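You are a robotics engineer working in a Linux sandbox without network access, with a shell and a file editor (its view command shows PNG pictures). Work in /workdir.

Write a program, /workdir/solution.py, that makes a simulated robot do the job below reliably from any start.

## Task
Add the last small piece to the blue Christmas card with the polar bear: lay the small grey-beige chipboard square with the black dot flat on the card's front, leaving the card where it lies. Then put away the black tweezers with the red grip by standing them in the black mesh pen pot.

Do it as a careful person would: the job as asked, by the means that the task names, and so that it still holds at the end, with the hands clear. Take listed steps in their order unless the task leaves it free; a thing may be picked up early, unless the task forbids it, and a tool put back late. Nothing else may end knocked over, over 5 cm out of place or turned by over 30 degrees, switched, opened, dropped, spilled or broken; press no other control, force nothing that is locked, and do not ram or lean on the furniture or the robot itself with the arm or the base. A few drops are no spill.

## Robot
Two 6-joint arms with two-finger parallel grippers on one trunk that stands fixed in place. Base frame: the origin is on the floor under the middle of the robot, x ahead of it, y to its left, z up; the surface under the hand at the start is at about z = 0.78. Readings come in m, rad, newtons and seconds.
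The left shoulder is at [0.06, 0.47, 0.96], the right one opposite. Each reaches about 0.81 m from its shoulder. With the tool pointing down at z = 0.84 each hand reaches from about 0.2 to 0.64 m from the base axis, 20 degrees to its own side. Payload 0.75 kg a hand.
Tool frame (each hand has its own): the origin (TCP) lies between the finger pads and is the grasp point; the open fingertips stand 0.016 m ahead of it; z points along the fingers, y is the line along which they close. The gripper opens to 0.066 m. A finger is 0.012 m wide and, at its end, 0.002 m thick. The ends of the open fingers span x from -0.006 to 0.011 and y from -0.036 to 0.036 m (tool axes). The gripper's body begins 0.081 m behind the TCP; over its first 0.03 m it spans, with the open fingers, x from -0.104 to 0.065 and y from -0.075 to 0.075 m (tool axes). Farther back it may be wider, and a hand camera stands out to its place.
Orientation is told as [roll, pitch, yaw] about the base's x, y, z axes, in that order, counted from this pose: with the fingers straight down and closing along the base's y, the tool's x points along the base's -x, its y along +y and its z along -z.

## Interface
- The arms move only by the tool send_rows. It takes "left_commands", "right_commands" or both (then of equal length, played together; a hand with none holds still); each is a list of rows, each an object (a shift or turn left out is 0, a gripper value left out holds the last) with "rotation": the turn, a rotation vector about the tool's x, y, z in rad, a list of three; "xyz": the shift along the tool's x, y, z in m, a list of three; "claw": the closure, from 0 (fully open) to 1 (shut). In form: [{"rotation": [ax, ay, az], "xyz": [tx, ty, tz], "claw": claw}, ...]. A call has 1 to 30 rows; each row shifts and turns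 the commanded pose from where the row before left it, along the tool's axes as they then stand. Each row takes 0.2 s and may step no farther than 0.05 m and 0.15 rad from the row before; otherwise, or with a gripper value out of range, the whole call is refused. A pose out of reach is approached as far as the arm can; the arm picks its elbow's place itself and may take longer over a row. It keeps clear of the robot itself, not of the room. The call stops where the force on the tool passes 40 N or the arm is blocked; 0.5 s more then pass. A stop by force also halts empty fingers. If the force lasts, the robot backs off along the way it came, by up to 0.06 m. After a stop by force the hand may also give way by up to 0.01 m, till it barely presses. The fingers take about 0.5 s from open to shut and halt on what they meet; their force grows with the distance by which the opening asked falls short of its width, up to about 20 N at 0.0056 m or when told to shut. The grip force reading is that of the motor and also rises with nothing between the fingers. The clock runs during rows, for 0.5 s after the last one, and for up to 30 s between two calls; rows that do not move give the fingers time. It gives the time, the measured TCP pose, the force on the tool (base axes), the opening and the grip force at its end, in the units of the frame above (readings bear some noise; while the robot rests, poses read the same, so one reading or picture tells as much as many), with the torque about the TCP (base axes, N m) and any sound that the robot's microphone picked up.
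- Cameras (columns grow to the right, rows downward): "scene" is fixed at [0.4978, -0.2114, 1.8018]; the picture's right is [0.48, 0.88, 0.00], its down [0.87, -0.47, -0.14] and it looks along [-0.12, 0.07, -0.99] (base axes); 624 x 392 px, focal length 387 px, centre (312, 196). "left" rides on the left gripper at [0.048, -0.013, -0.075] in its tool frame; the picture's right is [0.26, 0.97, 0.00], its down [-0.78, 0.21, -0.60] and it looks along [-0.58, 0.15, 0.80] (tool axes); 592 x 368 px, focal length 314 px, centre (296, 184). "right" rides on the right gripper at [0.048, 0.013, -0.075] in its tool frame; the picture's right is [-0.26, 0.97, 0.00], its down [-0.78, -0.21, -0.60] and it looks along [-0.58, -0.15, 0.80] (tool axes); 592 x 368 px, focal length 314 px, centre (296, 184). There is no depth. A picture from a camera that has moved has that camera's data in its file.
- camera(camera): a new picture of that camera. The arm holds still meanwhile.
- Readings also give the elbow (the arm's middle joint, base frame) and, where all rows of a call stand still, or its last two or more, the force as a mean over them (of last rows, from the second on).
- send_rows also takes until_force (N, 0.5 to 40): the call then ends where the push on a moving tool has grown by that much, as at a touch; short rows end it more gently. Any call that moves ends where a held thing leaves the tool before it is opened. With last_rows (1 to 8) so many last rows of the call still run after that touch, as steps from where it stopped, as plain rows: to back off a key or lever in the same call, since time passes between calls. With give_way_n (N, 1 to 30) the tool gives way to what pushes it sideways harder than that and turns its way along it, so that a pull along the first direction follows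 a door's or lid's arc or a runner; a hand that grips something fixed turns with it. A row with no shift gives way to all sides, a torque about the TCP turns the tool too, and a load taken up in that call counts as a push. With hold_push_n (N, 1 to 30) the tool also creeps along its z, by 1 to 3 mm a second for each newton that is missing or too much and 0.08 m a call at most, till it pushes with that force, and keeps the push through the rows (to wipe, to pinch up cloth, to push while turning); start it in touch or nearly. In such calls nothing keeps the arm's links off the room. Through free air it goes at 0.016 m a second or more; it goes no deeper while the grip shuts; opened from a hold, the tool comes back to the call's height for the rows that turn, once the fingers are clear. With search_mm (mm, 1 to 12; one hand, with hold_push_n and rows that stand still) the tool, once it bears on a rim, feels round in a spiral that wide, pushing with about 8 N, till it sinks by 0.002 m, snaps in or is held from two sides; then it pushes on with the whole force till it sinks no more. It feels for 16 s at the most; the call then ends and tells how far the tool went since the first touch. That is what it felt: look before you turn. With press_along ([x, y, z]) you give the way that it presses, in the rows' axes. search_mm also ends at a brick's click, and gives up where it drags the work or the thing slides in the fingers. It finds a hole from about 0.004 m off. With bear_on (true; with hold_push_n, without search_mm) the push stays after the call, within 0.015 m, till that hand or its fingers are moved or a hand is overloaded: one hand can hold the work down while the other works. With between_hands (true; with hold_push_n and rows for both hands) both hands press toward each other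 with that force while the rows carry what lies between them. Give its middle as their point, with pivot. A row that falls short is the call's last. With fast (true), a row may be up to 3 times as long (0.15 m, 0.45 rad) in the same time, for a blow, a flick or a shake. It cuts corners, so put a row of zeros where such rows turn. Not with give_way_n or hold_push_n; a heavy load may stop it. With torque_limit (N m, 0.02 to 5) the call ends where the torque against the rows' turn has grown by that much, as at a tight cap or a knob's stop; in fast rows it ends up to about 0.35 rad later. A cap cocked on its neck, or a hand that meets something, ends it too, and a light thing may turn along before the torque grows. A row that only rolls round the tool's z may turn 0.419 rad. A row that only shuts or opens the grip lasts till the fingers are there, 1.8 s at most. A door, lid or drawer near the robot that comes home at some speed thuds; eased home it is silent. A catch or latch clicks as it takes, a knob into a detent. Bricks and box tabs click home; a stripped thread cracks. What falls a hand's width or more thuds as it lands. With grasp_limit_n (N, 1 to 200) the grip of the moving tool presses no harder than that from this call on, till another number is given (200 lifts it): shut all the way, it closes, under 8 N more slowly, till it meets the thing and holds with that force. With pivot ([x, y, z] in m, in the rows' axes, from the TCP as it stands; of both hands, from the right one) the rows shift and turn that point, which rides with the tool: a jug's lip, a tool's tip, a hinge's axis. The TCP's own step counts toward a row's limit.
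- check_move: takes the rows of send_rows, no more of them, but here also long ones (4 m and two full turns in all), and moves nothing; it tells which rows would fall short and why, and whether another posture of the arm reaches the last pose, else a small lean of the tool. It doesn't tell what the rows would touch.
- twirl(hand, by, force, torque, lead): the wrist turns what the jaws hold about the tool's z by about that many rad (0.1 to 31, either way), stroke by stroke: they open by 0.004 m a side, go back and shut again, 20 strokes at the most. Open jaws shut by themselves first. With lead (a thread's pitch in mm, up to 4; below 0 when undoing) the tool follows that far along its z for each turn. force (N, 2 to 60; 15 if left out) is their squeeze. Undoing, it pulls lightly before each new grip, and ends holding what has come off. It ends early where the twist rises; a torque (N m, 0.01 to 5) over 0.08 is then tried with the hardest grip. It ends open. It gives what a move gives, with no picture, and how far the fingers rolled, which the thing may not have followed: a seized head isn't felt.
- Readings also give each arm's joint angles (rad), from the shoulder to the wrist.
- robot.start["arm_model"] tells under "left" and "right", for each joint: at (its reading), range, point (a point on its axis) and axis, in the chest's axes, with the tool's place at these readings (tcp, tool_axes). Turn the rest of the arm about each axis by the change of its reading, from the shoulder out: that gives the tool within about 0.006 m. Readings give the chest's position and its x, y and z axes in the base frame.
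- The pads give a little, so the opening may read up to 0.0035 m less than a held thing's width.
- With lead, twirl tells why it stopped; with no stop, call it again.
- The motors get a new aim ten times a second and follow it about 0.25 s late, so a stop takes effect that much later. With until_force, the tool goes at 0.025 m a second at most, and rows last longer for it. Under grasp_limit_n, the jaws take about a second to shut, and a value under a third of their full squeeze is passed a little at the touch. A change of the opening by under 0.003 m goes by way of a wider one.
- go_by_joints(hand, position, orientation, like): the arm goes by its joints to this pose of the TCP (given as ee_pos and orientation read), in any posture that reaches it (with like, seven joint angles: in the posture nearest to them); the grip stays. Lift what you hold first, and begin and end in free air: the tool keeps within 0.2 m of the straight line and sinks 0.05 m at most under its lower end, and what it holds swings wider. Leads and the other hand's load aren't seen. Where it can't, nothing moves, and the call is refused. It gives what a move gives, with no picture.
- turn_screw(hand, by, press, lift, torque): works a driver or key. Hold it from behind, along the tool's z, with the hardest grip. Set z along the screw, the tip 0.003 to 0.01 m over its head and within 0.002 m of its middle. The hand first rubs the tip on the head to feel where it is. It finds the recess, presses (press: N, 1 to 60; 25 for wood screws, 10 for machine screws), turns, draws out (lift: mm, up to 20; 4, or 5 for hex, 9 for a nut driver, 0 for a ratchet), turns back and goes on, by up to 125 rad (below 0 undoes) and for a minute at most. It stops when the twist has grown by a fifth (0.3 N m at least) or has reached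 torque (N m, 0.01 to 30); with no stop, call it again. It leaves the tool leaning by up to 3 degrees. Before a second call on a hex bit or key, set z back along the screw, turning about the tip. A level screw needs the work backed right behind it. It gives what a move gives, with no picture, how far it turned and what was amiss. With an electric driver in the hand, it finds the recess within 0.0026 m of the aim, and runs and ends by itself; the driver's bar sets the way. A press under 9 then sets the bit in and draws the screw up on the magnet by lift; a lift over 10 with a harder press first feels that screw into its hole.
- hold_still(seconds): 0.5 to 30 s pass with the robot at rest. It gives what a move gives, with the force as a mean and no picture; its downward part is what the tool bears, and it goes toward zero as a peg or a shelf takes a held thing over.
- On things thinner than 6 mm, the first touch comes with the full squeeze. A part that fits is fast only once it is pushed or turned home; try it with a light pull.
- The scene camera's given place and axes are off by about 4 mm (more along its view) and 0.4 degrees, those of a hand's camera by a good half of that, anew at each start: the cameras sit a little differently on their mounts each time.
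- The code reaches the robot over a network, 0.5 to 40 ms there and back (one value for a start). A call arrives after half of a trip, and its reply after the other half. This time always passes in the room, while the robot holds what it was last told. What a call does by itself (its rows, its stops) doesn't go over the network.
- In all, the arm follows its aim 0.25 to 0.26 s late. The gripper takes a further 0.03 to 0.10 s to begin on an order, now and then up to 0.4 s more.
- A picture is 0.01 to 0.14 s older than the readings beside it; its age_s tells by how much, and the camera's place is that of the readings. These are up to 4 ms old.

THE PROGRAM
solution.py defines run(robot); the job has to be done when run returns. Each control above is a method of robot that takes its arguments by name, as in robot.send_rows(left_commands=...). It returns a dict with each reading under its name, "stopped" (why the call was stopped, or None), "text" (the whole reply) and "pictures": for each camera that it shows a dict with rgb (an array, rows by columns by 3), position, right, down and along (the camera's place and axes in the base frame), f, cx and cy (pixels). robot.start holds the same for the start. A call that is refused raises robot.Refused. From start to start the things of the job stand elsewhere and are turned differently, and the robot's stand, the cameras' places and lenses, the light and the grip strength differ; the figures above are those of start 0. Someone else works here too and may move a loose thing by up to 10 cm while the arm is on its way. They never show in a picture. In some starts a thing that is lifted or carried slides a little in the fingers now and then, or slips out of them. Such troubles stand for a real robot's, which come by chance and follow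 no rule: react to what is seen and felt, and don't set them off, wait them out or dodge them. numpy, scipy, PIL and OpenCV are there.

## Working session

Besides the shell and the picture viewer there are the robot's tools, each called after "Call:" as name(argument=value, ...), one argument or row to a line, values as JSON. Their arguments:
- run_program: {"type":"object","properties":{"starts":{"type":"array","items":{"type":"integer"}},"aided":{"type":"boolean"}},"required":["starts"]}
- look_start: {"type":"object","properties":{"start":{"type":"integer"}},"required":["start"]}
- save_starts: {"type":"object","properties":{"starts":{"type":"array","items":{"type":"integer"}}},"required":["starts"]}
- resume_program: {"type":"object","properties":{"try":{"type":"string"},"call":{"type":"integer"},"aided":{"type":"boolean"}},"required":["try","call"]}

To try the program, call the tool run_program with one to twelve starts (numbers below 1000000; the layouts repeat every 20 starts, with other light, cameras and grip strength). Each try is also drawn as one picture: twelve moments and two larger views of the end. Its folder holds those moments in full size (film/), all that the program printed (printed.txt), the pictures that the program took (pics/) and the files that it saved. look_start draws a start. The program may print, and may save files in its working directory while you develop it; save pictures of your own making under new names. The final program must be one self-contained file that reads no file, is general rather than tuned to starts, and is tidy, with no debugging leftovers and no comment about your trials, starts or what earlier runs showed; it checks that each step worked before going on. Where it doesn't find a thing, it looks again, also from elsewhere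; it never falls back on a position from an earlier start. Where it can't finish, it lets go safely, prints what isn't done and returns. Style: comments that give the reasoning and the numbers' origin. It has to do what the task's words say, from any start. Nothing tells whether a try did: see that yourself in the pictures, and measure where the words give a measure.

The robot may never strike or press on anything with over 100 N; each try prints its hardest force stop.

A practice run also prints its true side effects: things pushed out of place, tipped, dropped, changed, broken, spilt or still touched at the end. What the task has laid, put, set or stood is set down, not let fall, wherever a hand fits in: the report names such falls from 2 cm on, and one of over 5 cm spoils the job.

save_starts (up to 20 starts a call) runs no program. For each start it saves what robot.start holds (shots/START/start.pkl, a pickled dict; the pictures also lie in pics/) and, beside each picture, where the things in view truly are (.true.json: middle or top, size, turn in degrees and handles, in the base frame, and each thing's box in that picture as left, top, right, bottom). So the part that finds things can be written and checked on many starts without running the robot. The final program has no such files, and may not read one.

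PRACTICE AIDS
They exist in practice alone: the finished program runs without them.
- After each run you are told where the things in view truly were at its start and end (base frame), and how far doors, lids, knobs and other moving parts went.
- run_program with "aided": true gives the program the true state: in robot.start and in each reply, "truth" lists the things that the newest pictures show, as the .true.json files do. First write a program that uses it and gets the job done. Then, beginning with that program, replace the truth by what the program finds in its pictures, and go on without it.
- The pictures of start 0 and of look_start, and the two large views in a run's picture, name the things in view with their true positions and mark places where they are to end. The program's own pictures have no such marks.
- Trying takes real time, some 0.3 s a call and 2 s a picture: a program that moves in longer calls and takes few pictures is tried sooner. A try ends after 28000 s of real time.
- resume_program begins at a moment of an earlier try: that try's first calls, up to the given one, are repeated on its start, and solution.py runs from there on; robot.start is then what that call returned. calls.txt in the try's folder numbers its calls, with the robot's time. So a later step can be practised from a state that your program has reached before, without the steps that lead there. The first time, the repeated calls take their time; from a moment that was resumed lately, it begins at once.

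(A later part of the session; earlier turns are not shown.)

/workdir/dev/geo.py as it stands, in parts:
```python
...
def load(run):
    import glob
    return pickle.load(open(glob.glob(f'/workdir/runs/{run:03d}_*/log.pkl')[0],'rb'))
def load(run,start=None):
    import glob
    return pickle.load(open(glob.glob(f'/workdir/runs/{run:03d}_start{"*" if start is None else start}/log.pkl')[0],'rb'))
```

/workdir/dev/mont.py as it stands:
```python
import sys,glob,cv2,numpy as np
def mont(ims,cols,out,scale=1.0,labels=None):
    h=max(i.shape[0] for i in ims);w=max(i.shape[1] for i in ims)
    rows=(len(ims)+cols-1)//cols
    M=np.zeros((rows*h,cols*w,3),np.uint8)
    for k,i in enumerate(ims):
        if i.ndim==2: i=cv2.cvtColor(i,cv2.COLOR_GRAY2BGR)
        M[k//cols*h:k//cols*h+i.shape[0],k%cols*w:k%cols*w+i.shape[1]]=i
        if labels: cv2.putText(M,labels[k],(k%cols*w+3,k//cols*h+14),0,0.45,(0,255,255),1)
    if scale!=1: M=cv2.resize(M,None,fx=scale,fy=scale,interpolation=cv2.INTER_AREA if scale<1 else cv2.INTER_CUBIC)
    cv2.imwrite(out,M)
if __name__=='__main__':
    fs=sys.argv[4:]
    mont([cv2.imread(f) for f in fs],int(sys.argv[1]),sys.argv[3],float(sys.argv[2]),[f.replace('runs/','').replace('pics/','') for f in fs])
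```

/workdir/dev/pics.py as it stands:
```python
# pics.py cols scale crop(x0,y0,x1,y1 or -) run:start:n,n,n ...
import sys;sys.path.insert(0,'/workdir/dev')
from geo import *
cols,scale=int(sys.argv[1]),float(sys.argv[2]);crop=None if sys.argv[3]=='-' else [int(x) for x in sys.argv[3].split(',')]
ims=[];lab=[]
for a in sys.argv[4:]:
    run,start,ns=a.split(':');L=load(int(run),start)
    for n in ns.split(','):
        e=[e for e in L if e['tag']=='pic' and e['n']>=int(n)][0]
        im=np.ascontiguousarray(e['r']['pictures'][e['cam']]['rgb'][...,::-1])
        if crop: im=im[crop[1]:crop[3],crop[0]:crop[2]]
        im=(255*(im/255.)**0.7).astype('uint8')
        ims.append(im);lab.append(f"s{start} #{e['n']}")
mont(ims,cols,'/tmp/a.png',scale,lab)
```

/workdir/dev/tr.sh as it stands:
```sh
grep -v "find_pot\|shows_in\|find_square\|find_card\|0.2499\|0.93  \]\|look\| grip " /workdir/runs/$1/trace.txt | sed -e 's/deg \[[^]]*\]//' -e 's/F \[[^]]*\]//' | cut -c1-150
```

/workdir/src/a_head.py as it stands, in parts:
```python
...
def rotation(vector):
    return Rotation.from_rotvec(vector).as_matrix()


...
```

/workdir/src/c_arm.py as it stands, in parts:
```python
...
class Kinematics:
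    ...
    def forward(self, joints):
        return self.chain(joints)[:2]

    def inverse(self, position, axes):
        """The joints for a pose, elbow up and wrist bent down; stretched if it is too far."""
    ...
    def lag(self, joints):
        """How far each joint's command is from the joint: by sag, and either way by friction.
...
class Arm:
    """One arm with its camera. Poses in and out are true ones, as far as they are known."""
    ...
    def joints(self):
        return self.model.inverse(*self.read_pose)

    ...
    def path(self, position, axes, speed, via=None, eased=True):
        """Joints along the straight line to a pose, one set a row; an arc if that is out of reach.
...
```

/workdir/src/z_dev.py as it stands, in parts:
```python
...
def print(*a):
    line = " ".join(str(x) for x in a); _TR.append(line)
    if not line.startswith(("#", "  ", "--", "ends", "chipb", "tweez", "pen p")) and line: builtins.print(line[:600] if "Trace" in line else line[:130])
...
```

View /tmp/a.png

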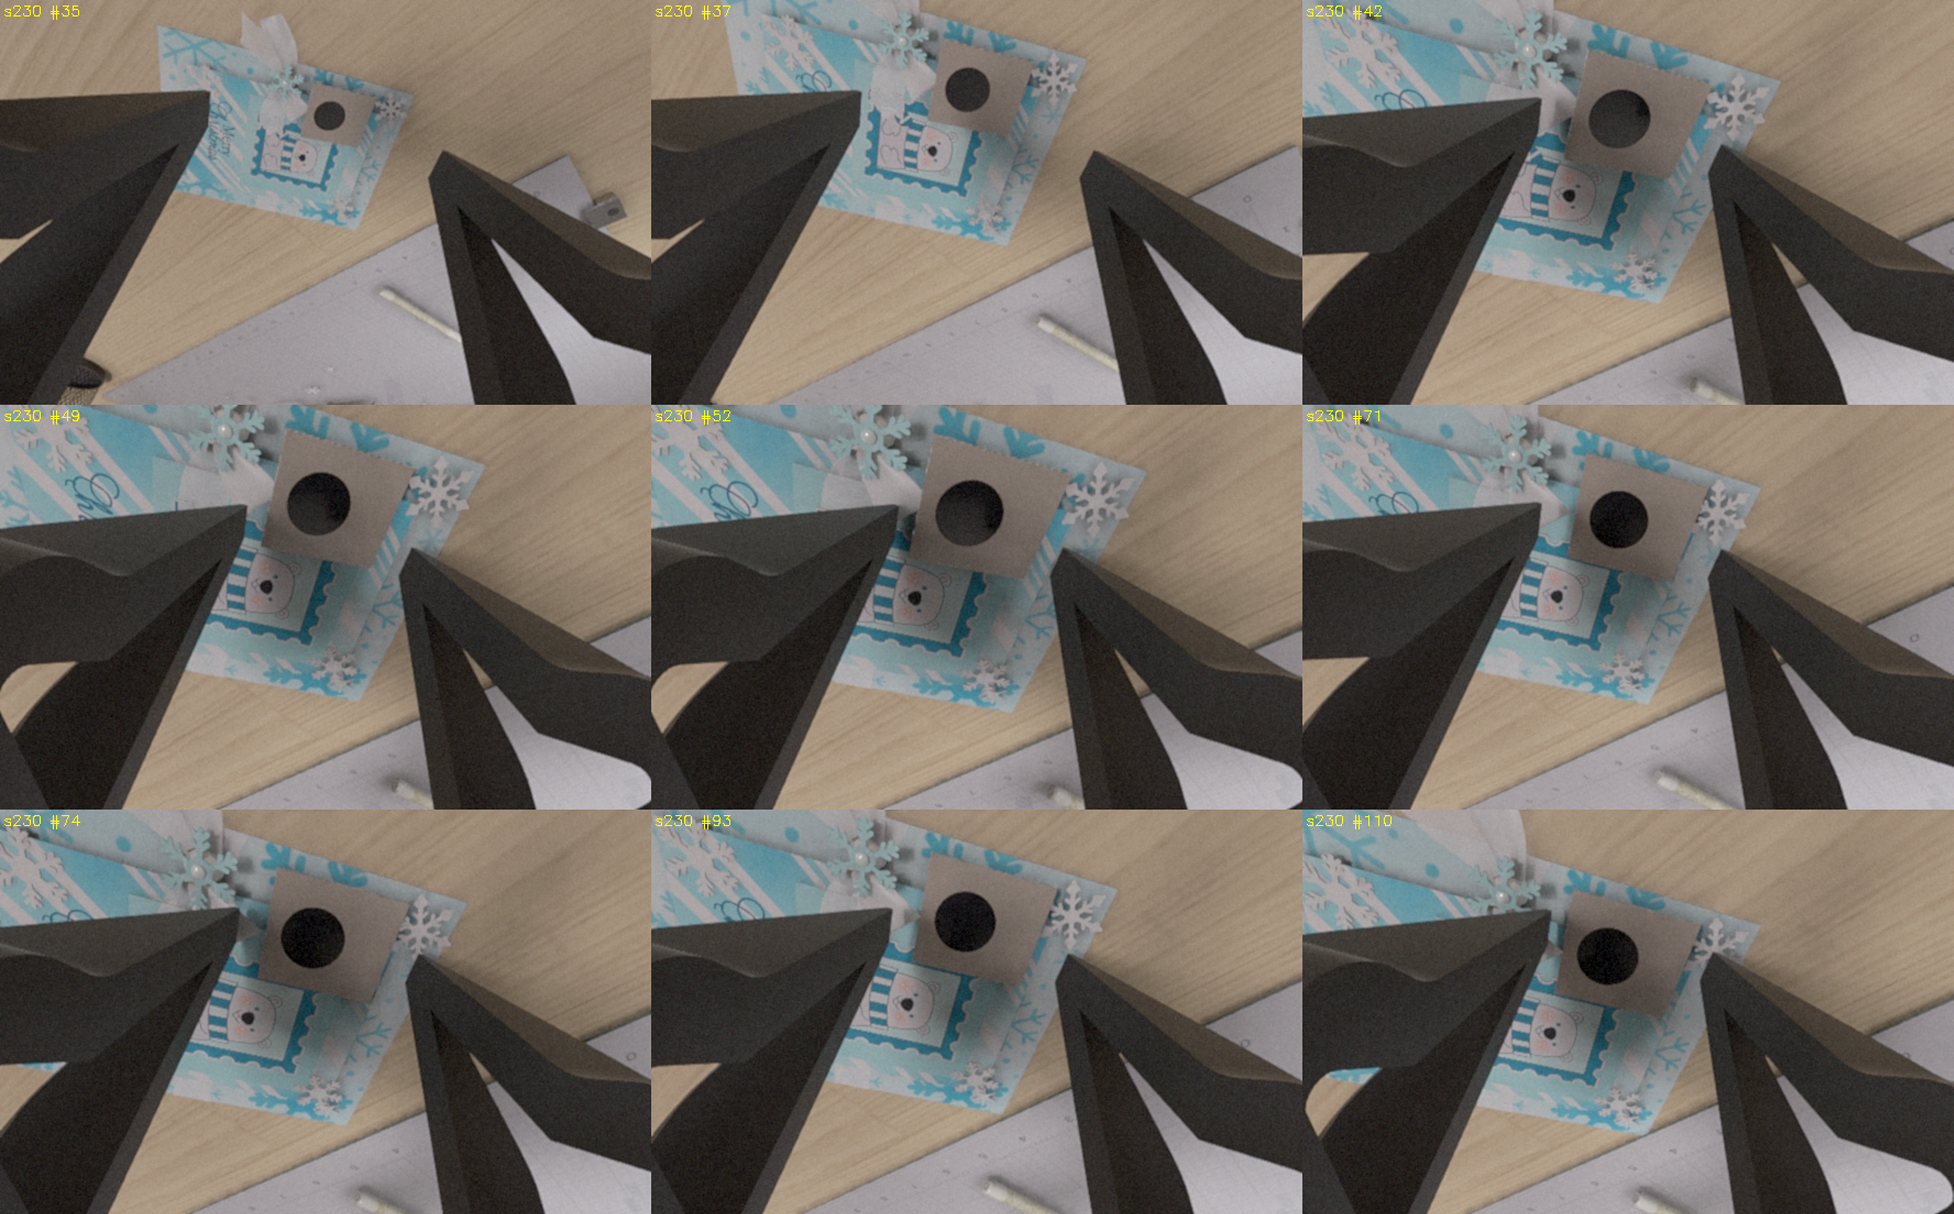

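```bash
cd /workdir && sh dev/tr.sh 076_start230 | grep -o "chipboar.*" | tail -3; grep -l "lie flat" runs/*/*.txt 2>/dev/null | head; ls runs/076_start230; cat dev/endstate.py | head -30; cat dev/geo.py | head -60
```

```text
chipboar[0.446, 0.127, 0.784] y103.0 t6
chipboar[0.447, 0.126, 0.784] y103.0 t6 card fro[0.421, 0.087,
chipboar[0.45, 0.124, 0.784] y100.0 t6 card fro[0.423, 0.085, 0.782] yNone tNone
calls.txt
film
film.png
log.pkl
pics
printed.txt
solution.py
trace.txt
import sys,glob,pickle,numpy as np
for d in sorted(sum((glob.glob(f'/workdir/runs/{r}_*') for r in sys.argv[1:]),[])):
    L=pickle.load(open(d+'/log.pkl','rb')); last={}; first={}
    for e in L:
        for t in e['r'].get('truth',[]):
            last[t['name']]=t; first.setdefault(t['name'],t)
    c=last['card front']; s=last['chipboard square']; t=last['tweezers']; p=last['pen pot']
    x=np.array(c['centre'])-c['pivot']; x[2]=0; ax=np.array(c['axis']); x-=ax*(x@ax); x/=np.linalg.norm(x); y=np.cross([0,0,1],x)
    o=np.array(s['centre'])-c['centre']
    print(d[-12:],'sq local',np.round([o@x*1e3,o@y*1e3]),'z',s['centre'][2],'tilt',s['tilt'],'| card moved',np.round(np.linalg.norm(np.subtract(c['centre'],first['card front']['centre']))*1e3),'| tw foot/top',t.get('foot_top_z'),'pot moved',np.round(np.linalg.norm(np.subtract(p['centre'],first['pen pot']['centre']))*1e3))
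import numpy as np,cv2,pickle
from scipy.spatial.transform import Rotation as Rot
from mont import mont
class Cam:
    def __init__(s,p):
        s.rgb=p['rgb'];s.p=np.array(p['position'],float)
        s.R=Rot.from_matrix(np.c_[p['right'],p['down'],p['along']]).as_matrix()
        s.K=np.array([[p['f'],0,p['cx']-.5],[0,p['f'],p['cy']-.5],[0,0,1]])
    def proj(s,X):
        c=(np.asarray(X,float)-s.p)@s.R@s.K.T
        return c[...,:2]/c[...,2:]
    def ray(s,uv):
        uv=np.asarray(uv,float)
        return np.concatenate([uv,np.ones(uv.shape[:-1]+(1,))],-1)@np.linalg.inv(s.K).T@s.R.T
    def hit(s,uv,z):
        d=s.ray(uv);return s.p+d*((z-s.p[2])/d[...,2:])
    def ortho(s,x0,x1,y0,y1,res,z,img=None):
        X,Y=np.meshgrid(np.arange(x0,x1,res),np.arange(y0,y1,res),indexing='ij')
        P=np.stack([X,Y,np.full_like(X,z)],-1)
        uv=s.proj(P).astype('float32'); uv[((P-s.p)@s.R[:,2])<0]=-10
        return cv2.remap(s.rgb if img is None else img,uv[...,0],uv[...,1],cv2.INTER_CUBIC)
def load(run):
    import glob
    return pickle.load(open(glob.glob(f'/workdir/runs/{run:03d}_*/log.pkl')[0],'rb'))
def load(run,start=None):
    import glob
    return pickle.load(open(glob.glob(f'/workdir/runs/{run:03d}_start{"*" if start is None else start}/log.pkl')[0],'rb'))
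```

```bash
cd /workdir && sh dev/tr.sh 076_start231 | cut -c1-250 | tail -62; cat dev/tr.sh
```

```text
    find_tweezers [ 688.3 -191.2  786. ] y76.0
#62(1) t98.7 r move to [ 0.6316 -0.2991  0.8764] err [ 2.3 -1.2  1.8]   w66.0/0.0  
    find_tweezers [ 707.9 -179.   786. ] y72.0
#64(1) t100.6 r move to [ 0.6732 -0.2441  0.8458] err [-0.9 -0.1 -0.9]   w66.0/0.1  
    find_tweezers [ 700.8 -183.4  786. ] y72.0
#65(0) t100.6 r level twist [-3.  -0.   2.6] rise -4.0 w66.0/0.1  
    find_tweezers [ 691.4 -197.7  786. ] y76.0
#66(1) t102.4 r set_opening  w28.1/0.1  
#70(4) t112.1 r move to [ 0.6874 -0.201   0.8204] err [ 5.1  1.4 12.1]   w28.1/0.1  
    find_tweezers [ 691.7 -198.7  786. ] y84.0
#73(2) t115.6 r move to [ 0.6877 -0.202   0.8204] err [ 1.7 -0.6  0.7]   w28.1/0.2  
    find_tweezers [ 692.8 -197.9  786. ] y76.0
#76(2) t120.3 r touch_down to [ 0.6888 -0.2013  0.8074] err [3.5 0.7 3.9]   w28.1/0.1  
    find_tweezers [ 688.3 -205.   786. ] y76.0
#81(4) t129.8 r move to [ 0.6843 -0.2084  0.8204] err [1.7 1.2 5.7]   w28.1/0.0  
    find_tweezers [ 687.9 -205.   786. ] y76.0
#85(3) t135.3 r touch_down to [ 0.684  -0.2083  0.8074] err [2.7 0.6 0.5]   w28.1/0.0  
    find_tweezers [ 687.1 -207.1  786. ] y76.0
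#88(1) t138.3 r set_opening  w10.1/5.3  tweezers[0.692, -0.185, 0.793] y-115.0 t30
#89(1) t139.2 r set_opening  w9.6/3.1  tweezers[0.692, -0.185, 0.793] y-115.0 t36
#90(1) t140.1 r set_opening  w9.4/2.5  tweezers[0.692, -0.185, 0.793] y-114.0 t38
#91(1) t141.5 r set_opening  w3.4/8.4  tweezers[0.688, -0.183, 0.794] y-109.0 t80
#92(1) t142.4 r set_opening  w3.4/8.6  
Setback: the fingers are 3 mm apart and do not hold the tweezers
#93(1) t143.3 r set_opening  w3.4/8.2  
#94(1) t144.5 r set_opening  w20.3/0.2  tweezers[0.682, -0.181, 0.794] y-114.0 t75
#95(1) t146.6 r move to [ 0.6896 -0.2073  0.8141] err [-1.9 -0.9 -1.7]   w20.3/0.0  tweezers[0.682, -0.181, 0.794] y-116.0 t77
#96(1) t147.5 r set_opening  w32.2/0.1  tweezers[0.678, -0.179, 0.794] y-112.0 t50
#97(1) t149.6 r move to [ 0.6878 -0.2083  0.8376] err [1.6 0.5 2.6]   w32.2/0.1  tweezers[0.671, -0.175, 0.791] y-104.0 t1
#99(1) t157.6 r move to [ 0.25 -0.52  1.1 ] err [-2.3  3.6 -2.9]   w32.2/0.1  
#100(1) t158.7 r set_opening  w66.0/0.2  
    find_tweezers [ 670.7 -177.4  786. ] y72.0
    find_tweezers [ 670.7 -177.4  786. ] y72.0
#103(1) t167.7 r move to [ 0.614  -0.2853  0.8764] err [ 0.8 -1.2  1.9]   w66.0/0.1  
    find_tweezers [ 690.4 -165.7  786. ] y68.0
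#105(1) t169.8 r move to [ 0.6557 -0.2308  0.8458] err [0.5 0.2 1.2]   w66.0/0.0  
    find_tweezers [ 683.2 -169.7  786. ] y68.0
#106(0) t169.8 r level twist [-3.9 -0.9  3.2] rise -3.4 w66.0/0.0  
    find_tweezers [ 674.5 -183.9  786. ] y72.0
#107(1) t173.7 r set_opening  w27.0/0.1  
#108(1) t175.6 r move to [ 0.6706 -0.1872  0.8203] err [-0.3 -0.3  1.2]   w27.0/0.0  
    find_tweezers [ 676.1 -183.7  786. ] y72.0
#110(1) t176.9 r move to [ 0.6722 -0.1871  0.8203] err [-0.6  1.7  0.1]   w27.0/0.0  
    find_tweezers [ 676. -184.  786.] y72.0
#113(2) t179.8 r touch_down to [ 0.672  -0.1874  0.8073] err [-0.6  1.2  2. ]   w27.0/0.2  
    find_tweezers [ 674.6 -186.4  786. ] y72.0
#116(1) t182.7 r set_opening  w14.8/6.3  tweezers[0.672, -0.175, 0.792] y-104.0 t1
#117(1) t183.6 r set_opening  w14.8/5.8  
#118(1) t184.5 r set_opening  w14.8/5.4  tweezers[0.672, -0.175, 0.791] y-104.0 t1
#119(1) t186.0 r move to [ 0.6739 -0.1854  0.8286] err [1.3 0.  0.3]   w14.8/6.0  tweezers[0.673, -0.175, 0.81] y-104.0 t1
#122(2) t198.2 r move to [ 0.3965 -0.2413  0.9801] err [-2.5  0.1 -0. ]   w14.6/4.6  tweezers[0.38, -0.24, 0.965] y170.0 t63
    find_rim [ 383. -237.  786.] y0.0
#124(1) t202.5 r move to [ 0.3776 -0.2371  0.9051] err [-2.7 -0.9 -1. ]   w14.6/5.3  tweezers[0.361, -0.238, 0.889] y170.0 t63
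    find_rim [ 385. -239.  784.] y0.0
#126(1) t205.5 r move to [ 0.3796 -0.2391  0.8711] err [-1.3 -0.2 -0.1]   w14.6/4.9  tweezers[0.364, -0.239, 0.857] y169.0 t63
#127(1) t206.4 r set_opening  w21.6/0.0  tweezers[0.364, -0.239, 0.839] y174.0 t72
#128(1) t209.7 r move to [ 0.3796 -0.2391  0.9841] err [ 0.5 -1.3 -2.2]   w21.6/0.1  
#129(1) t211.0 r set_opening  w65.8/0.1  
#130(1) t212.3 r move to [ 0.4086 -0.2469  0.9841] err [-1.2  0.4 -0.7]   w65.8/0.1  
    find_rim [ 385. -236.  786.] y0.0
#132(1) t218.2 r move to [ 0.25 -0.52  1.1 ] err [ 0.7  1.8 -1.8]   w65.8/0.0  
# end 
grep -v "find_pot\|shows_in\|find_square\|find_card\|0.2499\|0.93  \]\|look\| grip " /workdir/runs/$1/trace.txt | sed -e 's/deg \[[^]]*\]//' -e 's/F \[[^]]*\]//' | cut -c1-150
```

```bash
cd /workdir && python3 dev/pics.py 3 1.1 - 076:231:65,71,77,82,86,106,111,114,123; python3 - <<'E'
import pickle,numpy as np
L=pickle.load(open('/workdir/runs/076_start231/log.pkl','rb'));last={}
for e in L:
    for t in e['r'].get('truth',[]):
        if 'snowflake' in t['name'] or 'glue' in t['name'] or 'cap' in t['name']:
            c=np.array(t.get('centre',t.get('middle',[0,0,0])))
            k=t['name']; 
            l=last.setdefault(k,[])
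            if not any(np.linalg.norm(c-x)<0.002 for x in l):
                l.append(c);print(e['n'],k,c,t.get('turn'),t.get('yaw'),t.get('tilt'))
E
```

```text
Traceback (most recent call last):
  File "<stdin>", line 10, in <module>
KeyError: 'n'
```

View /tmp/a.png

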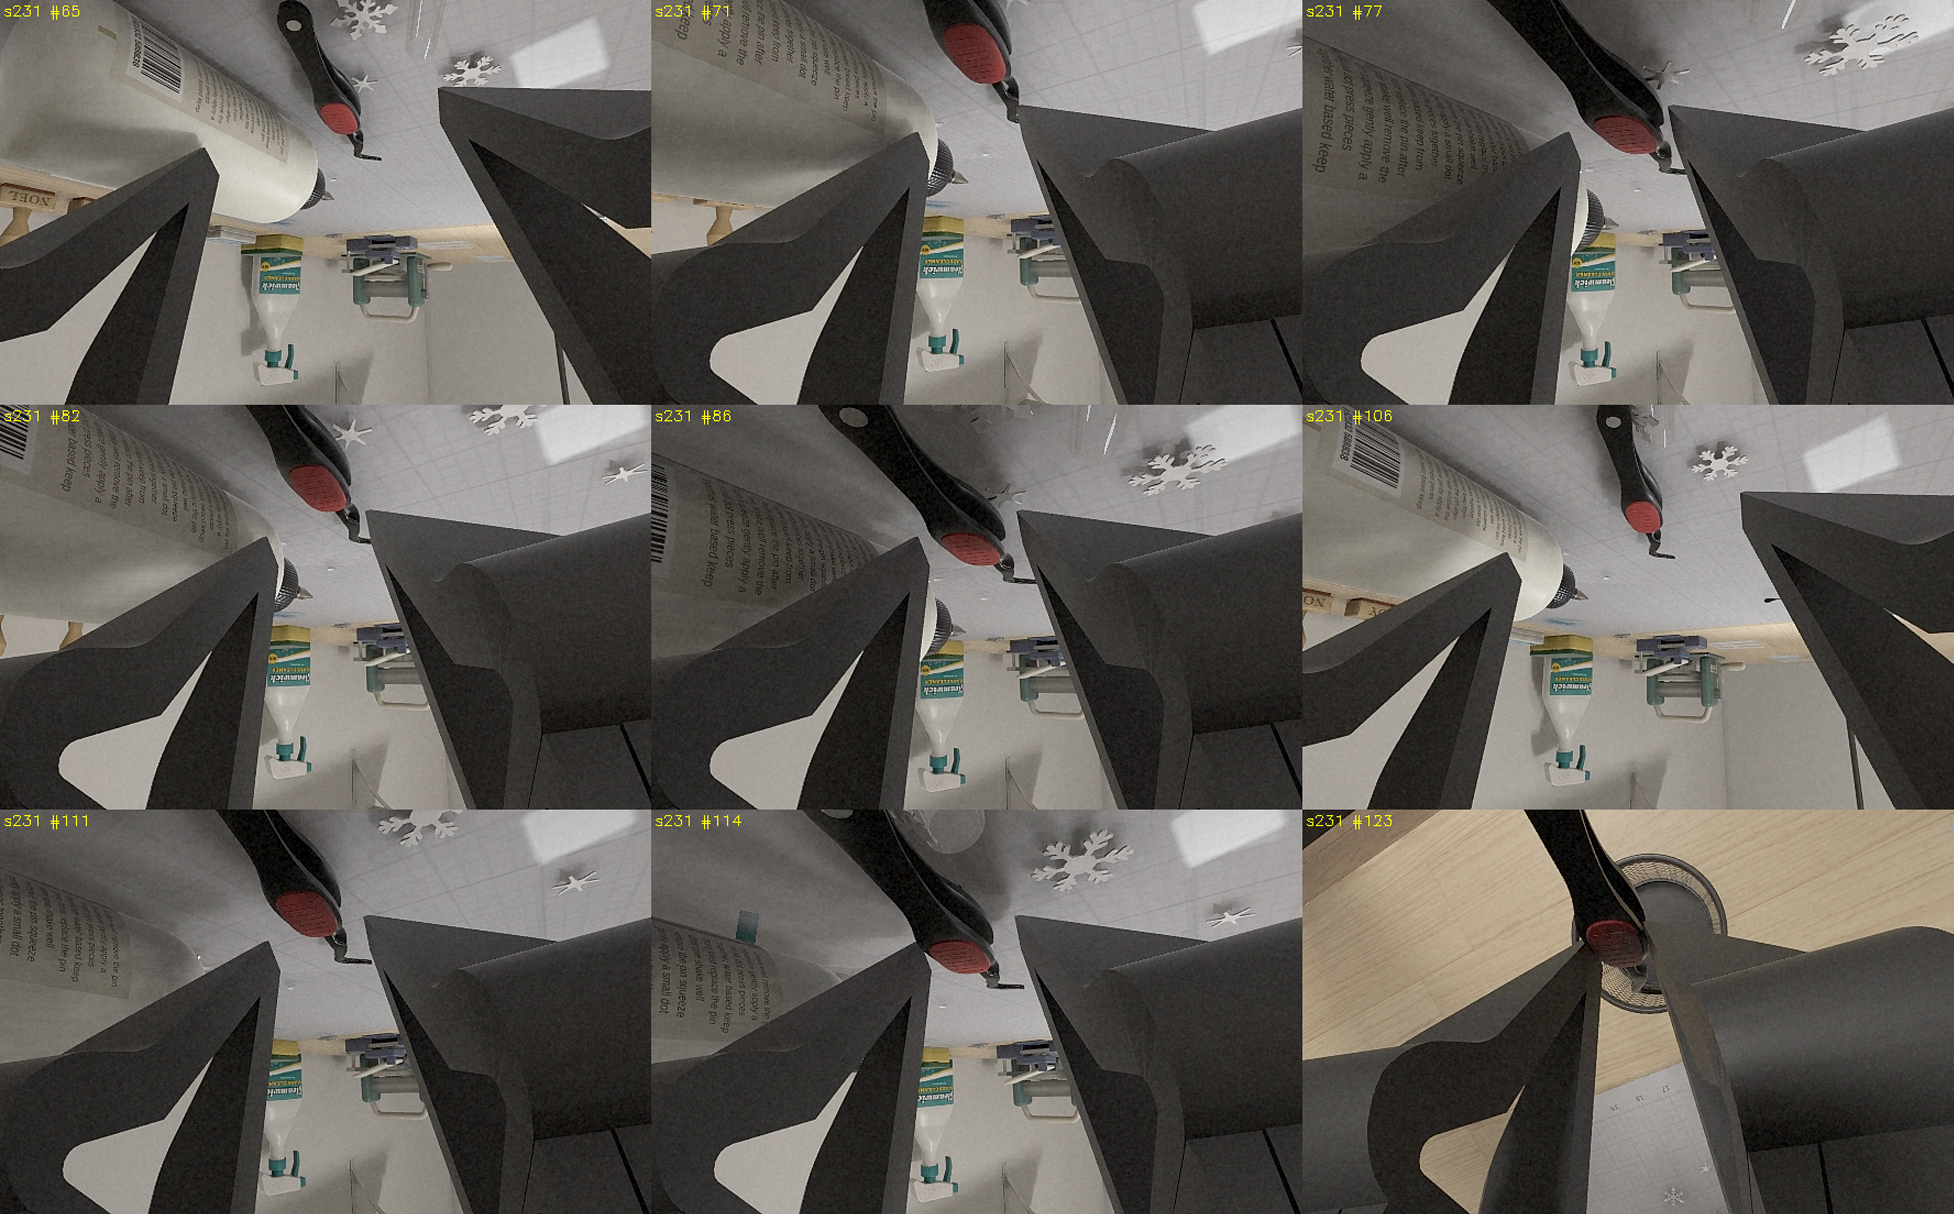

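```bash
cd /workdir && python3 - <<'E'
import pickle,numpy as np
L=pickle.load(open('/workdir/runs/076_start231/log.pkl','rb'));last={}
for e in L:
    for t in e['r'].get('truth',[]):
        if 'snowflake' in t['name'] or 'glue' in t['name'] or 'cap' in t['name']:
            c=np.array(t.get('centre',t.get('middle',[0,0,0])))
            k=t['name']; 
            l=last.setdefault(k,[])
            if not any(np.linalg.norm(c-x)<0.0015 for x in l) and c[0]>0.6 and c[1]<-0.1:
                l.append(c);print(e.get('n'),k,c,t.get('turn'),t.get('yaw'),t.get('tilt'))
for e in L:
    if 65<=e.get('n',0)<=98 and e['tag']!='pic':
        r=e['r'];print(e['n'],r['right_ee_pos'],r['right_orientation'],r['right_ft_force'],np.round(r['right_joint angles'],3),r['right_width'])
E
```

```text
None feathery paper snowflake [ 0.637 -0.182  0.786] None -72.0 0
None pick cap [ 0.641 -0.23   0.791] None 69.0 90
None pointed paper snowflake [ 0.608 -0.33   0.786] None -82.0 0
18 pointed paper snowflake [ 0.661 -0.228  0.786] None -70.0 0
18 nozzle cap [ 0.728 -0.147  0.811] None -10.0 90
55 glue bottle [ 0.73  -0.219  0.811] None 0.0 90
67 glue bottle [ 0.733 -0.219  0.811] None -3.0 90
67 nozzle cap [ 0.734 -0.147  0.811] None -23.0 90
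68 glue bottle [ 0.735 -0.219  0.811] None -4.0 90
68 nozzle cap [ 0.737 -0.147  0.811] None -22.0 90
91 pointed paper snowflake [ 0.654 -0.225  0.791] None -73.0 29
97 pointed paper snowflake [ 0.651 -0.224  0.792] None -75.0 34
66 [0.6726, -0.2434, 0.845] [-0.194, -0.721, 1.321] [-23.6, -4.7, 3.0] [ 0.201  0.911  0.     1.014  0.75   0.82  -1.464] 0.0281
67 [0.6913, -0.2018, 0.8267] [-0.174, -0.782, 1.255] [-13.4, -4.4, 5.7] [ 0.26   1.044  0.     0.841  0.768  0.775 -1.356] 0.0281
68 [0.6933, -0.1993, 0.8307] [-0.187, -0.784, 1.26] [16.7, 3.6, -0.5] [ 0.264  1.044  0.     0.831  0.761  0.771 -1.346] 0.0281
69 [0.6926, -0.202, 0.8294] [-0.18, -0.78, 1.257] [16.0, 3.6, -1.4] [ 0.26   1.044  0.     0.834  0.759  0.778 -1.346] 0.0281
70 [0.6925, -0.1996, 0.8365] [-0.192, -0.789, 1.271] [10.7, 2.7, 1.3] [ 0.262  1.033  0.     0.834  0.764  0.78  -1.353] 0.0281
72 [0.6915, -0.2028, 0.8247] [-0.181, -0.78, 1.262] [4.6, 0.6, 5.0] [ 0.258  1.045  0.     0.846  0.773  0.77  -1.368] 0.0281
73 [0.6894, -0.2026, 0.8251] [-0.177, -0.78, 1.251] [18.7, 4.0, -1.3] [ 0.26   1.033  0.     0.866  0.775  0.763 -1.365] 0.0281
75 [0.6913, -0.2007, 0.813] [-0.177, -0.784, 1.256] [-23.5, -6.4, 6.6] [ 0.26   1.068  0.     0.843  0.791  0.757 -1.384] 0.0281
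76 [0.6923, -0.2006, 0.8153] [-0.183, -0.785, 1.262] [8.2, 1.8, 0.4] [ 0.26   1.068  0.     0.836  0.789  0.757 -1.384] 0.0281
78 [0.6859, -0.2093, 0.8253] [-0.157, -0.771, 1.243] [21.8, 5.3, -4.1] [ 0.25   1.019  0.     0.89   0.777  0.775 -1.374] 0.0281
79 [0.6852, -0.2094, 0.8234] [-0.163, -0.771, 1.243] [23.0, 4.3, -4.5] [ 0.251  1.016  0.     0.906  0.784  0.763 -1.382] 0.0281
80 [0.6846, -0.2096, 0.8303] [-0.173, -0.775, 1.253] [18.4, 3.3, -1.6] [ 0.251  0.998  0.     0.916  0.784  0.763 -1.388] 0.0281
81 [0.686, -0.2072, 0.834] [-0.179, -0.784, 1.265] [-12.6, -2.8, 4.9] [ 0.251  1.002  0.     0.904  0.792  0.77  -1.395] 0.0281
83 [0.6846, -0.2082, 0.8131] [-0.167, -0.779, 1.248] [-0.1, -1.3, 6.3] [ 0.251  1.03   0.     0.916  0.813  0.742 -1.421] 0.0281
84 [0.6871, -0.2076, 0.8149] [-0.178, -0.782, 1.258] [3.5, -0.5, 5.0] [ 0.251  1.037  0.     0.901  0.81   0.745 -1.419] 0.0281
85 [0.6867, -0.2077, 0.8158] [-0.171, -0.78, 1.253] [-13.8, -3.5, 2.0] [ 0.251  1.037  0.     0.894  0.803  0.754 -1.408] 0.0281
87 [0.6882, -0.2073, 0.8173] [-0.179, -0.787, 1.255] [11.6, 2.5, -0.4] [ 0.251  1.037  0.     0.894  0.813  0.745 -1.415] 0.0281
88 [0.6897, -0.2073, 0.8197] [-0.178, -0.789, 1.253] [-13.2, -3.4, 2.3] [ 0.251  1.037  0.     0.887  0.808  0.75  -1.407] 0.0101
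89 [0.6899, -0.2075, 0.8199] [-0.18, -0.789, 1.253] [-2.9, -1.8, 2.3] [ 0.25   1.037  0.     0.885  0.808  0.75  -1.407] 0.0096
90 [0.6899, -0.2075, 0.82] [-0.18, -0.789, 1.253] [-1.6, -0.6, 2.3] [ 0.25   1.037  0.     0.885  0.808  0.749 -1.407] 0.0094
91 [0.69, -0.2075, 0.82] [-0.18, -0.789, 1.253] [-1.2, -1.1, 2.6] [ 0.25   1.037  0.     0.885  0.808  0.749 -1.407] 0.0034
92 [0.69, -0.2074, 0.8199] [-0.18, -0.789, 1.253] [-0.9, -0.8, 1.4] [ 0.25   1.037  0.     0.885  0.808  0.749 -1.407] 0.0034
93 [0.6899, -0.2073, 0.8199] [-0.18, -0.789, 1.253] [-0.6, -1.3, 1.6] [ 0.25   1.037  0.     0.885  0.808  0.749 -1.407] 0.0034
94 [0.6896, -0.2073, 0.8195] [-0.178, -0.789, 1.251] [10.7, 2.2, 0.4] [ 0.25   1.037  0.     0.887  0.81   0.749 -1.407] 0.0203
95 [0.6877, -0.2082, 0.8208] [-0.164, -0.78, 1.245] [3.6, 1.4, -3.6] [ 0.25   1.031  0.     0.887  0.792  0.763 -1.388] 0.0203
96 [0.6878, -0.2083, 0.821] [-0.166, -0.779, 1.246] [10.6, 3.0, -3.2] [ 0.25   1.031  0.     0.887  0.791  0.763 -1.388] 0.0322
97 [0.6894, -0.2078, 0.8486] [-0.168, -0.778, 1.25] [-0.3, 1.3, -9.9] [ 0.25   0.997  0.     0.86   0.75   0.808 -1.332] 0.0322
98 [0.646, -0.2762, 0.9417] [-0.173, -0.785, 1.253] [23.4, 5.0, -3.5] [ 0.141  0.641  0.     1.213  0.792  0.88  -1.436] 0.0322
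```

```bash
cd /workdir && cat src/z_dev.py; python3 - <<'E'
import pickle,numpy as np
L=pickle.load(open('/workdir/runs/076_start231/log.pkl','rb'))
e=[e for e in L if e.get('n')==68][0];print(e.keys()); print(e['r']['text'][:600])
E
```

```text
# ================================================================ DEV ONLY
import pickle, time as _time, traceback
np.set_printoptions(suppress=True, linewidth=200, precision=4)
LOG = []
import builtins
_TR = []
def print(*a):
    line = " ".join(str(x) for x in a); _TR.append(line)
    if not line.startswith(("#", "  ", "--", "ends", "chipb", "tweez", "pen p")) and line: builtins.print(line[:600] if "Trace" in line else line[:130])
def _truth(r):
    o = []
    for t in r.get("truth", []):
        if t["name"] in ("chipboard square", "tweezers", "pen pot", "card front"):
            k = (tuple(t["centre"]), t.get("yaw"), t.get("tilt"), t.get("now"))
            if _truth.last.get(t["name"]) != k:
                o.append(f"{t['name'][:8]}{list(k[0])} y{k[1]} t{k[2]}" + (f" now{k[3]}" if k[3] else ""))
            _truth.last[t["name"]] = k
    return " ".join(o)
_truth.last = {}
class _Spy:
    def __init__(s, robot):
        s.r = robot; s.start = robot.start; s.Refused = robot.Refused; s.n = 0
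        LOG.append(dict(tag="start", r=robot.start)); s.last = robot.start
    def __getattr__(s, name):
        def call(**kw):
            r = getattr(s.r, name)(**kw); s.n += 1
            if name != "camera": s.last = r
            LOG.append(dict(tag="pic" if name == "camera" else name, r=r, kw=kw, cam=kw.get("camera"), last=s.last, n=s.n))
            return r
        return call
def _wrap(name):
    f = getattr(Arm, name)
    def g(self, *a, **k):
        n0 = self.robot.n; res = "!"
        try:
            res = f(self, *a, **k); return res
        finally:
            p, R = self.pose; o = ""
            if name in ("move", "touch_down"):
                o = f"to {np.round(a[0], 4)} err {((p - a[0]) * 1e3).round(1)} deg {(rotation_vector(R @ a[1].T) / DEG).round(1)} F {self.reply[self.side + '_ft_force']}"
            if name == "level": o = f"twist {(rotation_vector(self.twist) / DEG).round(1)} rise {self.rise * 1e3:.1f}"
            if name == "look":
                LOG[-1].update(twist=self.twist, rise=self.rise, mount=self.mount)
            print(f"#{self.robot.n}({self.robot.n - n0}) t{self.reply['time_s']} {self.side[0]} {name} {o} w{self.opening * 1e3:.1f}/{self.reply[self.side + '_grasp_force']}",
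                  "!" if isinstance(res, str) else "", _truth(LOG[-1]["r"]))
    setattr(Arm, name, g)
for _n in ("move", "touch_down", "grip", "level", "look", "set_opening"): _wrap(_n)
def _wrapf(name):
    f = globals()[name]
    def g(*a, **k):
        r = f(*a, **k)
        print("   ", name, None if r is None else f"{(r.place * 1e3).round(1)} y{r.yaw / DEG:.1f}" if isinstance(r, Thing) else r)
        return r
    globals()[name] = g
for _n in ("find_square", "find_card", "find_pot", "find_rim", "find_tweezers", "shows_in_pot"): _wrapf(_n)
SQUARE = SQUARE._replace(finder=find_square); TWEEZERS = TWEEZERS._replace(finder=find_tweezers)
def trace(arm, tag):
    print("--", tag); arm.look()
_run = run
def run(robot):
    print(_truth(robot.start))
    spy = _Spy(robot)
    try: _run(spy); spy.camera(camera="scene"); print("# end", _truth(LOG[-1]["r"]))
    except Exception: print("Trace", traceback.format_exc()[-550:])
    finally: pickle.dump(LOG, open("log.pkl", "wb")); open("trace.txt", "w").write("\n".join(_TR) + "\n")
dict_keys(['tag', 'r', 'kw', 'cam', 'last', 'n'])
time_s: 107.9
left_ee_pos: [0.2522, 0.523, 1.1048]
left_orientation: [0.003, 0.002, 0.004]
left_ft_force: [-2.7, -2.6, -2.8]
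left_torque: [-0.01, -0.11, 0.02]
left_width: 0.066
left_grasp_force: 0.1
left_joint angles: [-0.265, -0.515, 0.0, 1.904, -0.005, 1.752, -0.264]
left_elbow: [-0.0319, 0.4451, 1.251]
right_ee_pos: [0.6933, -0.1993, 0.8307]
right_orientation: [-0.187, -0.784, 1.26]
right_ft_force: [16.7, 3.6, -0.5]
right_torque: [-0.09, 0.29, 0.26]
right_width: 0.0281
right_grasp_force: 0.1
right_joint angles: [0.264, 1.044, 0.0, 0.831, 0.761, 0.771, -1.346]
right_elbow: [0.3389, -0.3949, 
```

```bash
cd /workdir && ls dev; cat > dev/cmds.py <<'E'
# cmds.py RUNDIR side n0 n1 : reconstruct joint commands
import sys,pickle,numpy as np
sys.path.insert(0,'/workdir')
src=''.join(open('/workdir/src/'+f).read() for f in ('a_head.py','b_see.py','c_arm.py','d_job.py'));exec(src)
np.set_printoptions(suppress=True,linewidth=200,precision=3)
L=pickle.load(open(f'/workdir/runs/{sys.argv[1]}/log.pkl','rb'));side=sys.argv[2]
class R: start=L[0]['r']
arm=Arm(R,side);p,A=arm.model.forward(arm.command)
for e in L[1:]:
    if e['tag']!='send_rows' or side+'_commands' not in e['kw']: continue
    qs=[]
    for row in e['kw'][side+'_commands']:
        p=p+A@row['xyz'];A=A@rotation(row['rotation']);qs.append(arm.model.inverse(p,A))
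    arm.reply=e['r']
    if e['r']['stopped']: p,A=arm.read_pose;print('STOP')
    if int(sys.argv[3])<=e['n']<=int(sys.argv[4]):
        qs=np.array(qs);sag,fr=arm.model.lag(arm.joints)
        print(e['n'],len(qs),'q',arm.joints[1:3],'cmd-q-sag',(qs[-1]-arm.joints-sag)[1:3],'fr',fr[1:3],'F',e['r'][side+'_ft_force'])
        if len(sys.argv)>5: print('   sh',qs[:,1]-sag[1],'\n   el',qs[:,2]-sag[2])
E
python3 dev/cmds.py 076_start231 right 60 86 v
```

```text
bare.py
cacherim.py
cachetw.py
canon.py
cmptw.py
colstat.py
early.py
endst.py
endstate.py
evaltw.py
explib.py
fing.py
fing2.py
fr.py
fr2.py
geo.py
inpot.py
jumps.py
kin.py
lagfit.py
mont.py
moved.py
pics.py
plane.py
potfit.py
pull.py
reach.py
rep.py
rimstat.py
rv.py
sqcal.py
sqslips.py
sub.py
t1.py
t2.py
t2.sh
t3.py
t4.py
t5.py
t6.py
t7.py
t8.py
tarm.py
tbias.py
tcard.py
tcorr.py
tdot.py
tdraw.py
tedge.py
teleports.py
tfoot.py
tfuzz.py
thover.py
tlean.py
tlev2.py
tlev3.py
tn2.py
tnear.py
tpad.py
tplan.py
tpot2.py
tpot3.py
tpotreach.py
tr.sh
treach.py
tri.py
tscene.py
tsee.py
tsize.py
tsq2.py
tsq3.py
twall.py
twall2.py
twall3.py
twslips.py
twviews.py
tyaw.py
61 23 q [0.518 1.435] cmd-q-sag [0.017 0.005] fr [0.021 0.008] F [-16.3, -1.5, 1.2]
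   sh [-0.464 -0.427 -0.389 -0.348 -0.305 -0.261 -0.215 -0.167 -0.118 -0.068 -0.016  0.036  0.089  0.143  0.197  0.252  0.308  0.364  0.42   0.477  0.509  0.526  0.535] 
   el [1.94  1.942 1.942 1.926 1.921 1.915 1.905 1.893 1.879 1.861 1.84  1.817 1.79  1.759 1.725 1.688 1.647 1.602 1.552 1.498 1.467 1.449 1.439]
62 5 q [0.686 1.328] cmd-q-sag [0.016 0.011] fr [0.022 0.008] F [-18.3, -2.9, 2.4]
   sh [0.589 0.644 0.676 0.694 0.702] 
   el [1.41  1.379 1.358 1.346 1.339]
64 7 q [0.908 1.021] cmd-q-sag [ 0.022 -0.004] fr [0.023 0.008] F [-22.9, -4.9, 3.6]
   sh [0.746 0.789 0.833 0.88  0.907 0.922 0.929] 
   el [1.28  1.222 1.16  1.092 1.052 1.029 1.017]
66 2 q [0.91  1.017] cmd-q-sag [ 0.019 -0.   ] fr [0.023 0.008] F [-23.6, -4.7, 3.0]
   sh [0.929 0.929] 
   el [1.017 1.017]
67 14 q [1.045 0.841] cmd-q-sag [0.012 0.025] fr [0.024 0.008] F [-13.4, -4.4, 5.7]
   sh [0.954 0.978 0.956 0.956 0.956 0.956 0.956 0.956 0.956 1.003 1.029 1.044 1.053 1.057] 
   el [0.991 0.963 0.967 0.931 0.897 0.878 0.867 0.861 0.866 0.866 0.866 0.866 0.866 0.866]
68 8 q [1.044 0.83 ] cmd-q-sag [-0.012  0.041] fr [0.024 0.008] F [16.7, 3.6, -0.5]
   sh [1.041 1.016 1.013 1.012 1.032 1.032 1.032 1.032] 
   el [0.847 0.847 0.847 0.847 0.847 0.861 0.868 0.871]
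69 8 q [1.043 0.833] cmd-q-sag [-0.014  0.042] fr [0.024 0.008] F [16.0, 3.6, -1.4]
   sh [1.038 1.011 1.008 1.007 1.03  1.03  1.03  1.03 ] 
   el [0.838 0.838 0.838 0.838 0.838 0.861 0.871 0.876]
70 8 q [1.031 0.839] cmd-q-sag [-0.004  0.042] fr [0.024 0.008] F [10.7, 2.7, 1.3]
   sh [1.035 1.006 1.004 1.003 1.027 1.027 1.027 1.028] 
   el [0.844 0.844 0.844 0.844 0.844 0.868 0.876 0.88 ]
72 4 q [1.047 0.844] cmd-q-sag [0.006 0.041] fr [0.024 0.008] F [4.6, 0.6, 5.0]
   sh [1.024 1.05  1.052 1.052] 
   el [0.852 0.875 0.882 0.885]
73 8 q [1.033 0.869] cmd-q-sag [-0.007  0.021] fr [0.024 0.008] F [18.7, 4.0, -1.3]
   sh [1.037 1.01  1.007 1.005 1.026 1.026 1.026 1.026] 
   el [0.859 0.859 0.859 0.859 0.859 0.881 0.887 0.89 ]
75 16 q [1.068 0.843] cmd-q-sag [0.016 0.019] fr [0.024 0.008] F [-23.5, -6.4, 6.6]
   sh [1.025 1.025 1.025 1.025 1.025 1.025 1.025 1.025 1.025 1.052 1.06  1.068 1.076 1.08  1.083 1.084] 
   el [0.882 0.868 0.864 0.86  0.856 0.854 0.852 0.852 0.862 0.862 0.862 0.862 0.862 0.862 0.862 0.862]
76 2 q [1.068 0.837] cmd-q-sag [0.    0.021] fr [0.024 0.008] F [8.2, 1.8, 0.4]
   sh [1.076 1.068] 
   el [0.86  0.858]
78 12 q [1.02  0.889] cmd-q-sag [-0.023  0.044] fr [0.024 0.008] F [21.8, 5.3, -4.1]
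   sh [1.059 1.017 0.996 0.985 0.979 0.976 0.997 0.997 0.997 0.997 0.997 0.997] 
   el [0.85  0.85  0.85  0.85  0.85  0.85  0.85  0.885 0.91  0.923 0.93  0.933]
79 8 q [1.015 0.905] cmd-q-sag [-0.021  0.033] fr [0.024 0.008] F [23.0, 4.3, -4.5]
   sh [1.009 0.978 0.974 0.972 0.994 0.994 0.994 0.994] 
   el [0.905 0.905 0.905 0.905 0.905 0.929 0.935 0.938]
80 8 q [0.998 0.918] cmd-q-sag [-0.006  0.022] fr [0.023 0.008] F [18.4, 3.3, -1.6]
   sh [1.002 0.972 0.969 0.967 0.992 0.992 0.992 0.992] 
   el [0.922 0.922 0.922 0.922 0.922 0.939 0.94  0.941]
81 8 q [1.002 0.903] cmd-q-sag [0.015 0.021] fr [0.024 0.008] F [-12.6, -2.8, 4.9]
   sh [0.987 0.987 0.987 0.987 0.987 1.013 1.016 1.017] 
   el [0.933 0.917 0.915 0.913 0.925 0.925 0.925 0.925]
83 9 q [1.031 0.915] cmd-q-sag [0.017 0.024] fr [0.024 0.008] F [-0.1, -1.3, 6.3]
   sh [0.991 1.021 1.026 1.032 1.037 1.042 1.045 1.047 1.048] 
   el [0.92  0.931 0.933 0.934 0.936 0.937 0.938 0.939 0.939]
84 8 q [1.037 0.899] cmd-q-sag [0.015 0.03 ] fr [0.024 0.008] F [3.5, -0.5, 5.0]
   sh [1.021 1.021 1.021 1.021 1.021 1.048 1.05  1.051] 
   el [0.931 0.921 0.92  0.92  0.929 0.929 0.929 0.929]
85 2 q [1.036 0.896] cmd-q-sag [-0.001  0.024] fr [0.024 0.008] F [-13.8, -3.5, 2.0]
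   sh [1.043 1.035] 
   el [0.925 0.92 ]
```

```bash
cd /workdir && cat dev/sqslips.py; timeout 500 python3 dev/sqslips.py 2>&1 | tail -60
```

```text
import sys,glob,pickle,numpy as np
tot=0
for d in sorted(glob.glob('/workdir/runs/0[1-9]*')):
    try: L=pickle.load(open(d+'/log.pkl','rb'))
    except Exception: continue
    last={};out=[];
    if 'truth' not in L[0]['r']: continue
    tot+=1
    for e in L:
        for t in e['r'].get('truth',[]): last[t['name']]=t
        kw=e.get('kw',{})
        if e['tag']!='send_rows': continue
        side='left' if 'left_commands' in kw else 'right'
        p=np.array(e['r'][side+'_ee_pos'])
        if 'chipboard square' not in last or 'card front' not in last: continue
        s=last['chipboard square'];c=last['card front']
        near=np.linalg.norm(p[:2]-s['centre'][:2])<0.04
        if e['r'].get('stopped') and 'left the tool' in e['r']['stopped'] and near:
            x=np.array(c['centre'])-c['pivot']; x[2]=0; ax=np.array(c['axis']); x-=ax*(x@ax); x/=np.linalg.norm(x); y=np.cross([0,0,1],x)
            o=np.array(s['centre'])-c['centre']
            out.append(f"SLIP#{e['n']}({o@x*1e3:.0f},{o@y*1e3:.0f}) z{s['centre'][2]} t{s['tilt']}")
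        elif kw.get('grasp_limit_n')==10 and near and p[2]<0.812 and out:
            w=f"g{e['r'][side+'_width']*1e3:.0f}"
            if out[-1]!=w or e['n']>n0+2: out.append(w)
            n0=e['n']
    if out: print(d[-12:],' '.join(out))
print(tot)
s/011_start0 SLIP#20(-8,36) z0.784 t7 g36
s/011_start1 SLIP#18(1,17) z0.785 t0 g35
s/012_start1 SLIP#19(87,110) z0.781 t0 g35
/012_start27 SLIP#22(-138,-51) z0.781 t0 g32
/013_start26 SLIP#19(30,-14) z0.785 t3 g0 g32
/013_start35 SLIP#44(-102,47) z0.781 t0 g35
/014_start46 SLIP#22(157,-83) z0.781 t0 g32
/014_start51 SLIP#22(20,128) z0.781 t0 g32
/014_start52 SLIP#19(-46,98) z0.781 t0 g32
/014_start58 SLIP#17(-209,-60) z0.781 t0 g35 SLIP#43(-209,-61) z0.781 t0 g35
/014_start59 SLIP#18(121,72) z0.781 t0 g32
/015_start67 SLIP#22(-87,-23) z0.781 t0 g0 g35
029_start120 SLIP#46(-3,117) z0.781 t0 g35
030_start124 SLIP#19(69,125) z0.781 t0 g36
030_start129 SLIP#18(-37,93) z0.781 t0 g0 g35
030_start130 SLIP#18(-73,-87) z0.781 t0 g8 g0 g35
030_start134 SLIP#18(-27,-186) z0.781 t0 g35
038_start148 SLIP#21(87,-111) z0.781 t0 g35 SLIP#57(45,-61) z0.783 t7 g0 g0 g0 g0 g0
038_start150 SLIP#18(-51,-54) z0.784 t7 g35
038_start152 SLIP#19(-71,175) z0.781 t0 g36 SLIP#46(-50,120) z0.781 t0 g8 g0 g36
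038_start154 SLIP#20(-11,-74) z0.783 t8 g0 g0 g0 g0 g0 g0 g0 g0
038_start155 SLIP#18(-110,52) z0.781 t0 g35
039_start148 SLIP#117(26,-42) z0.787 t11 g0 g0
042_start154 SLIP#75(-6,-27) z0.789 t6 g35
046_start160 SLIP#20(-12,58) z0.782 t4 g35
060_start183 SLIP#19(59,4) z0.784 t7 g33
060_start184 SLIP#21(6,34) z0.785 t3 g36
060_start185 SLIP#21(-281,50) z0.781 t0 g32
060_start187 SLIP#20(-139,-56) z0.781 t0 g32 SLIP#47(-129,-49) z0.781 t0 g35
060_start192 SLIP#19(-13,11) z0.785 t0 g32
064_start194 SLIP#18(-26,-166) z0.781 t0 g35 SLIP#47(-12,8) z0.785 t0 g0 g35
064_start195 SLIP#18(-83,43) z0.781 t2 g36
067_start207 SLIP#22(-50,4) z0.784 t4 g6 g0 g35
067_start209 SLIP#21(-59,178) z0.781 t0 g35 SLIP#49(-18,59) z0.782 t4 g0 g35
067_start212 SLIP#20(-9,10) z0.785 t0 g32
067_start215 SLIP#22(-89,44) z0.781 t0 g35
067_start217 SLIP#21(191,-88) z0.781 t0 g32
068_start207 SLIP#22(-116,-36) z0.781 t0 g32
068_start222 SLIP#22(-102,25) z0.781 t0 g11 g35 SLIP#51(-73,26) z0.783 t7 g11 g0 g36 g36
076_start230 SLIP#19(-30,-31) z0.787 t9 g8 g1 g0 g0 g0 g0 g0 g0 g0 g0 g0
076_start231 SLIP#18(2,72) z0.781 t2 g0 g32
076_start232 SLIP#20(-79,197) z0.781 t0 g0 g35
230
```

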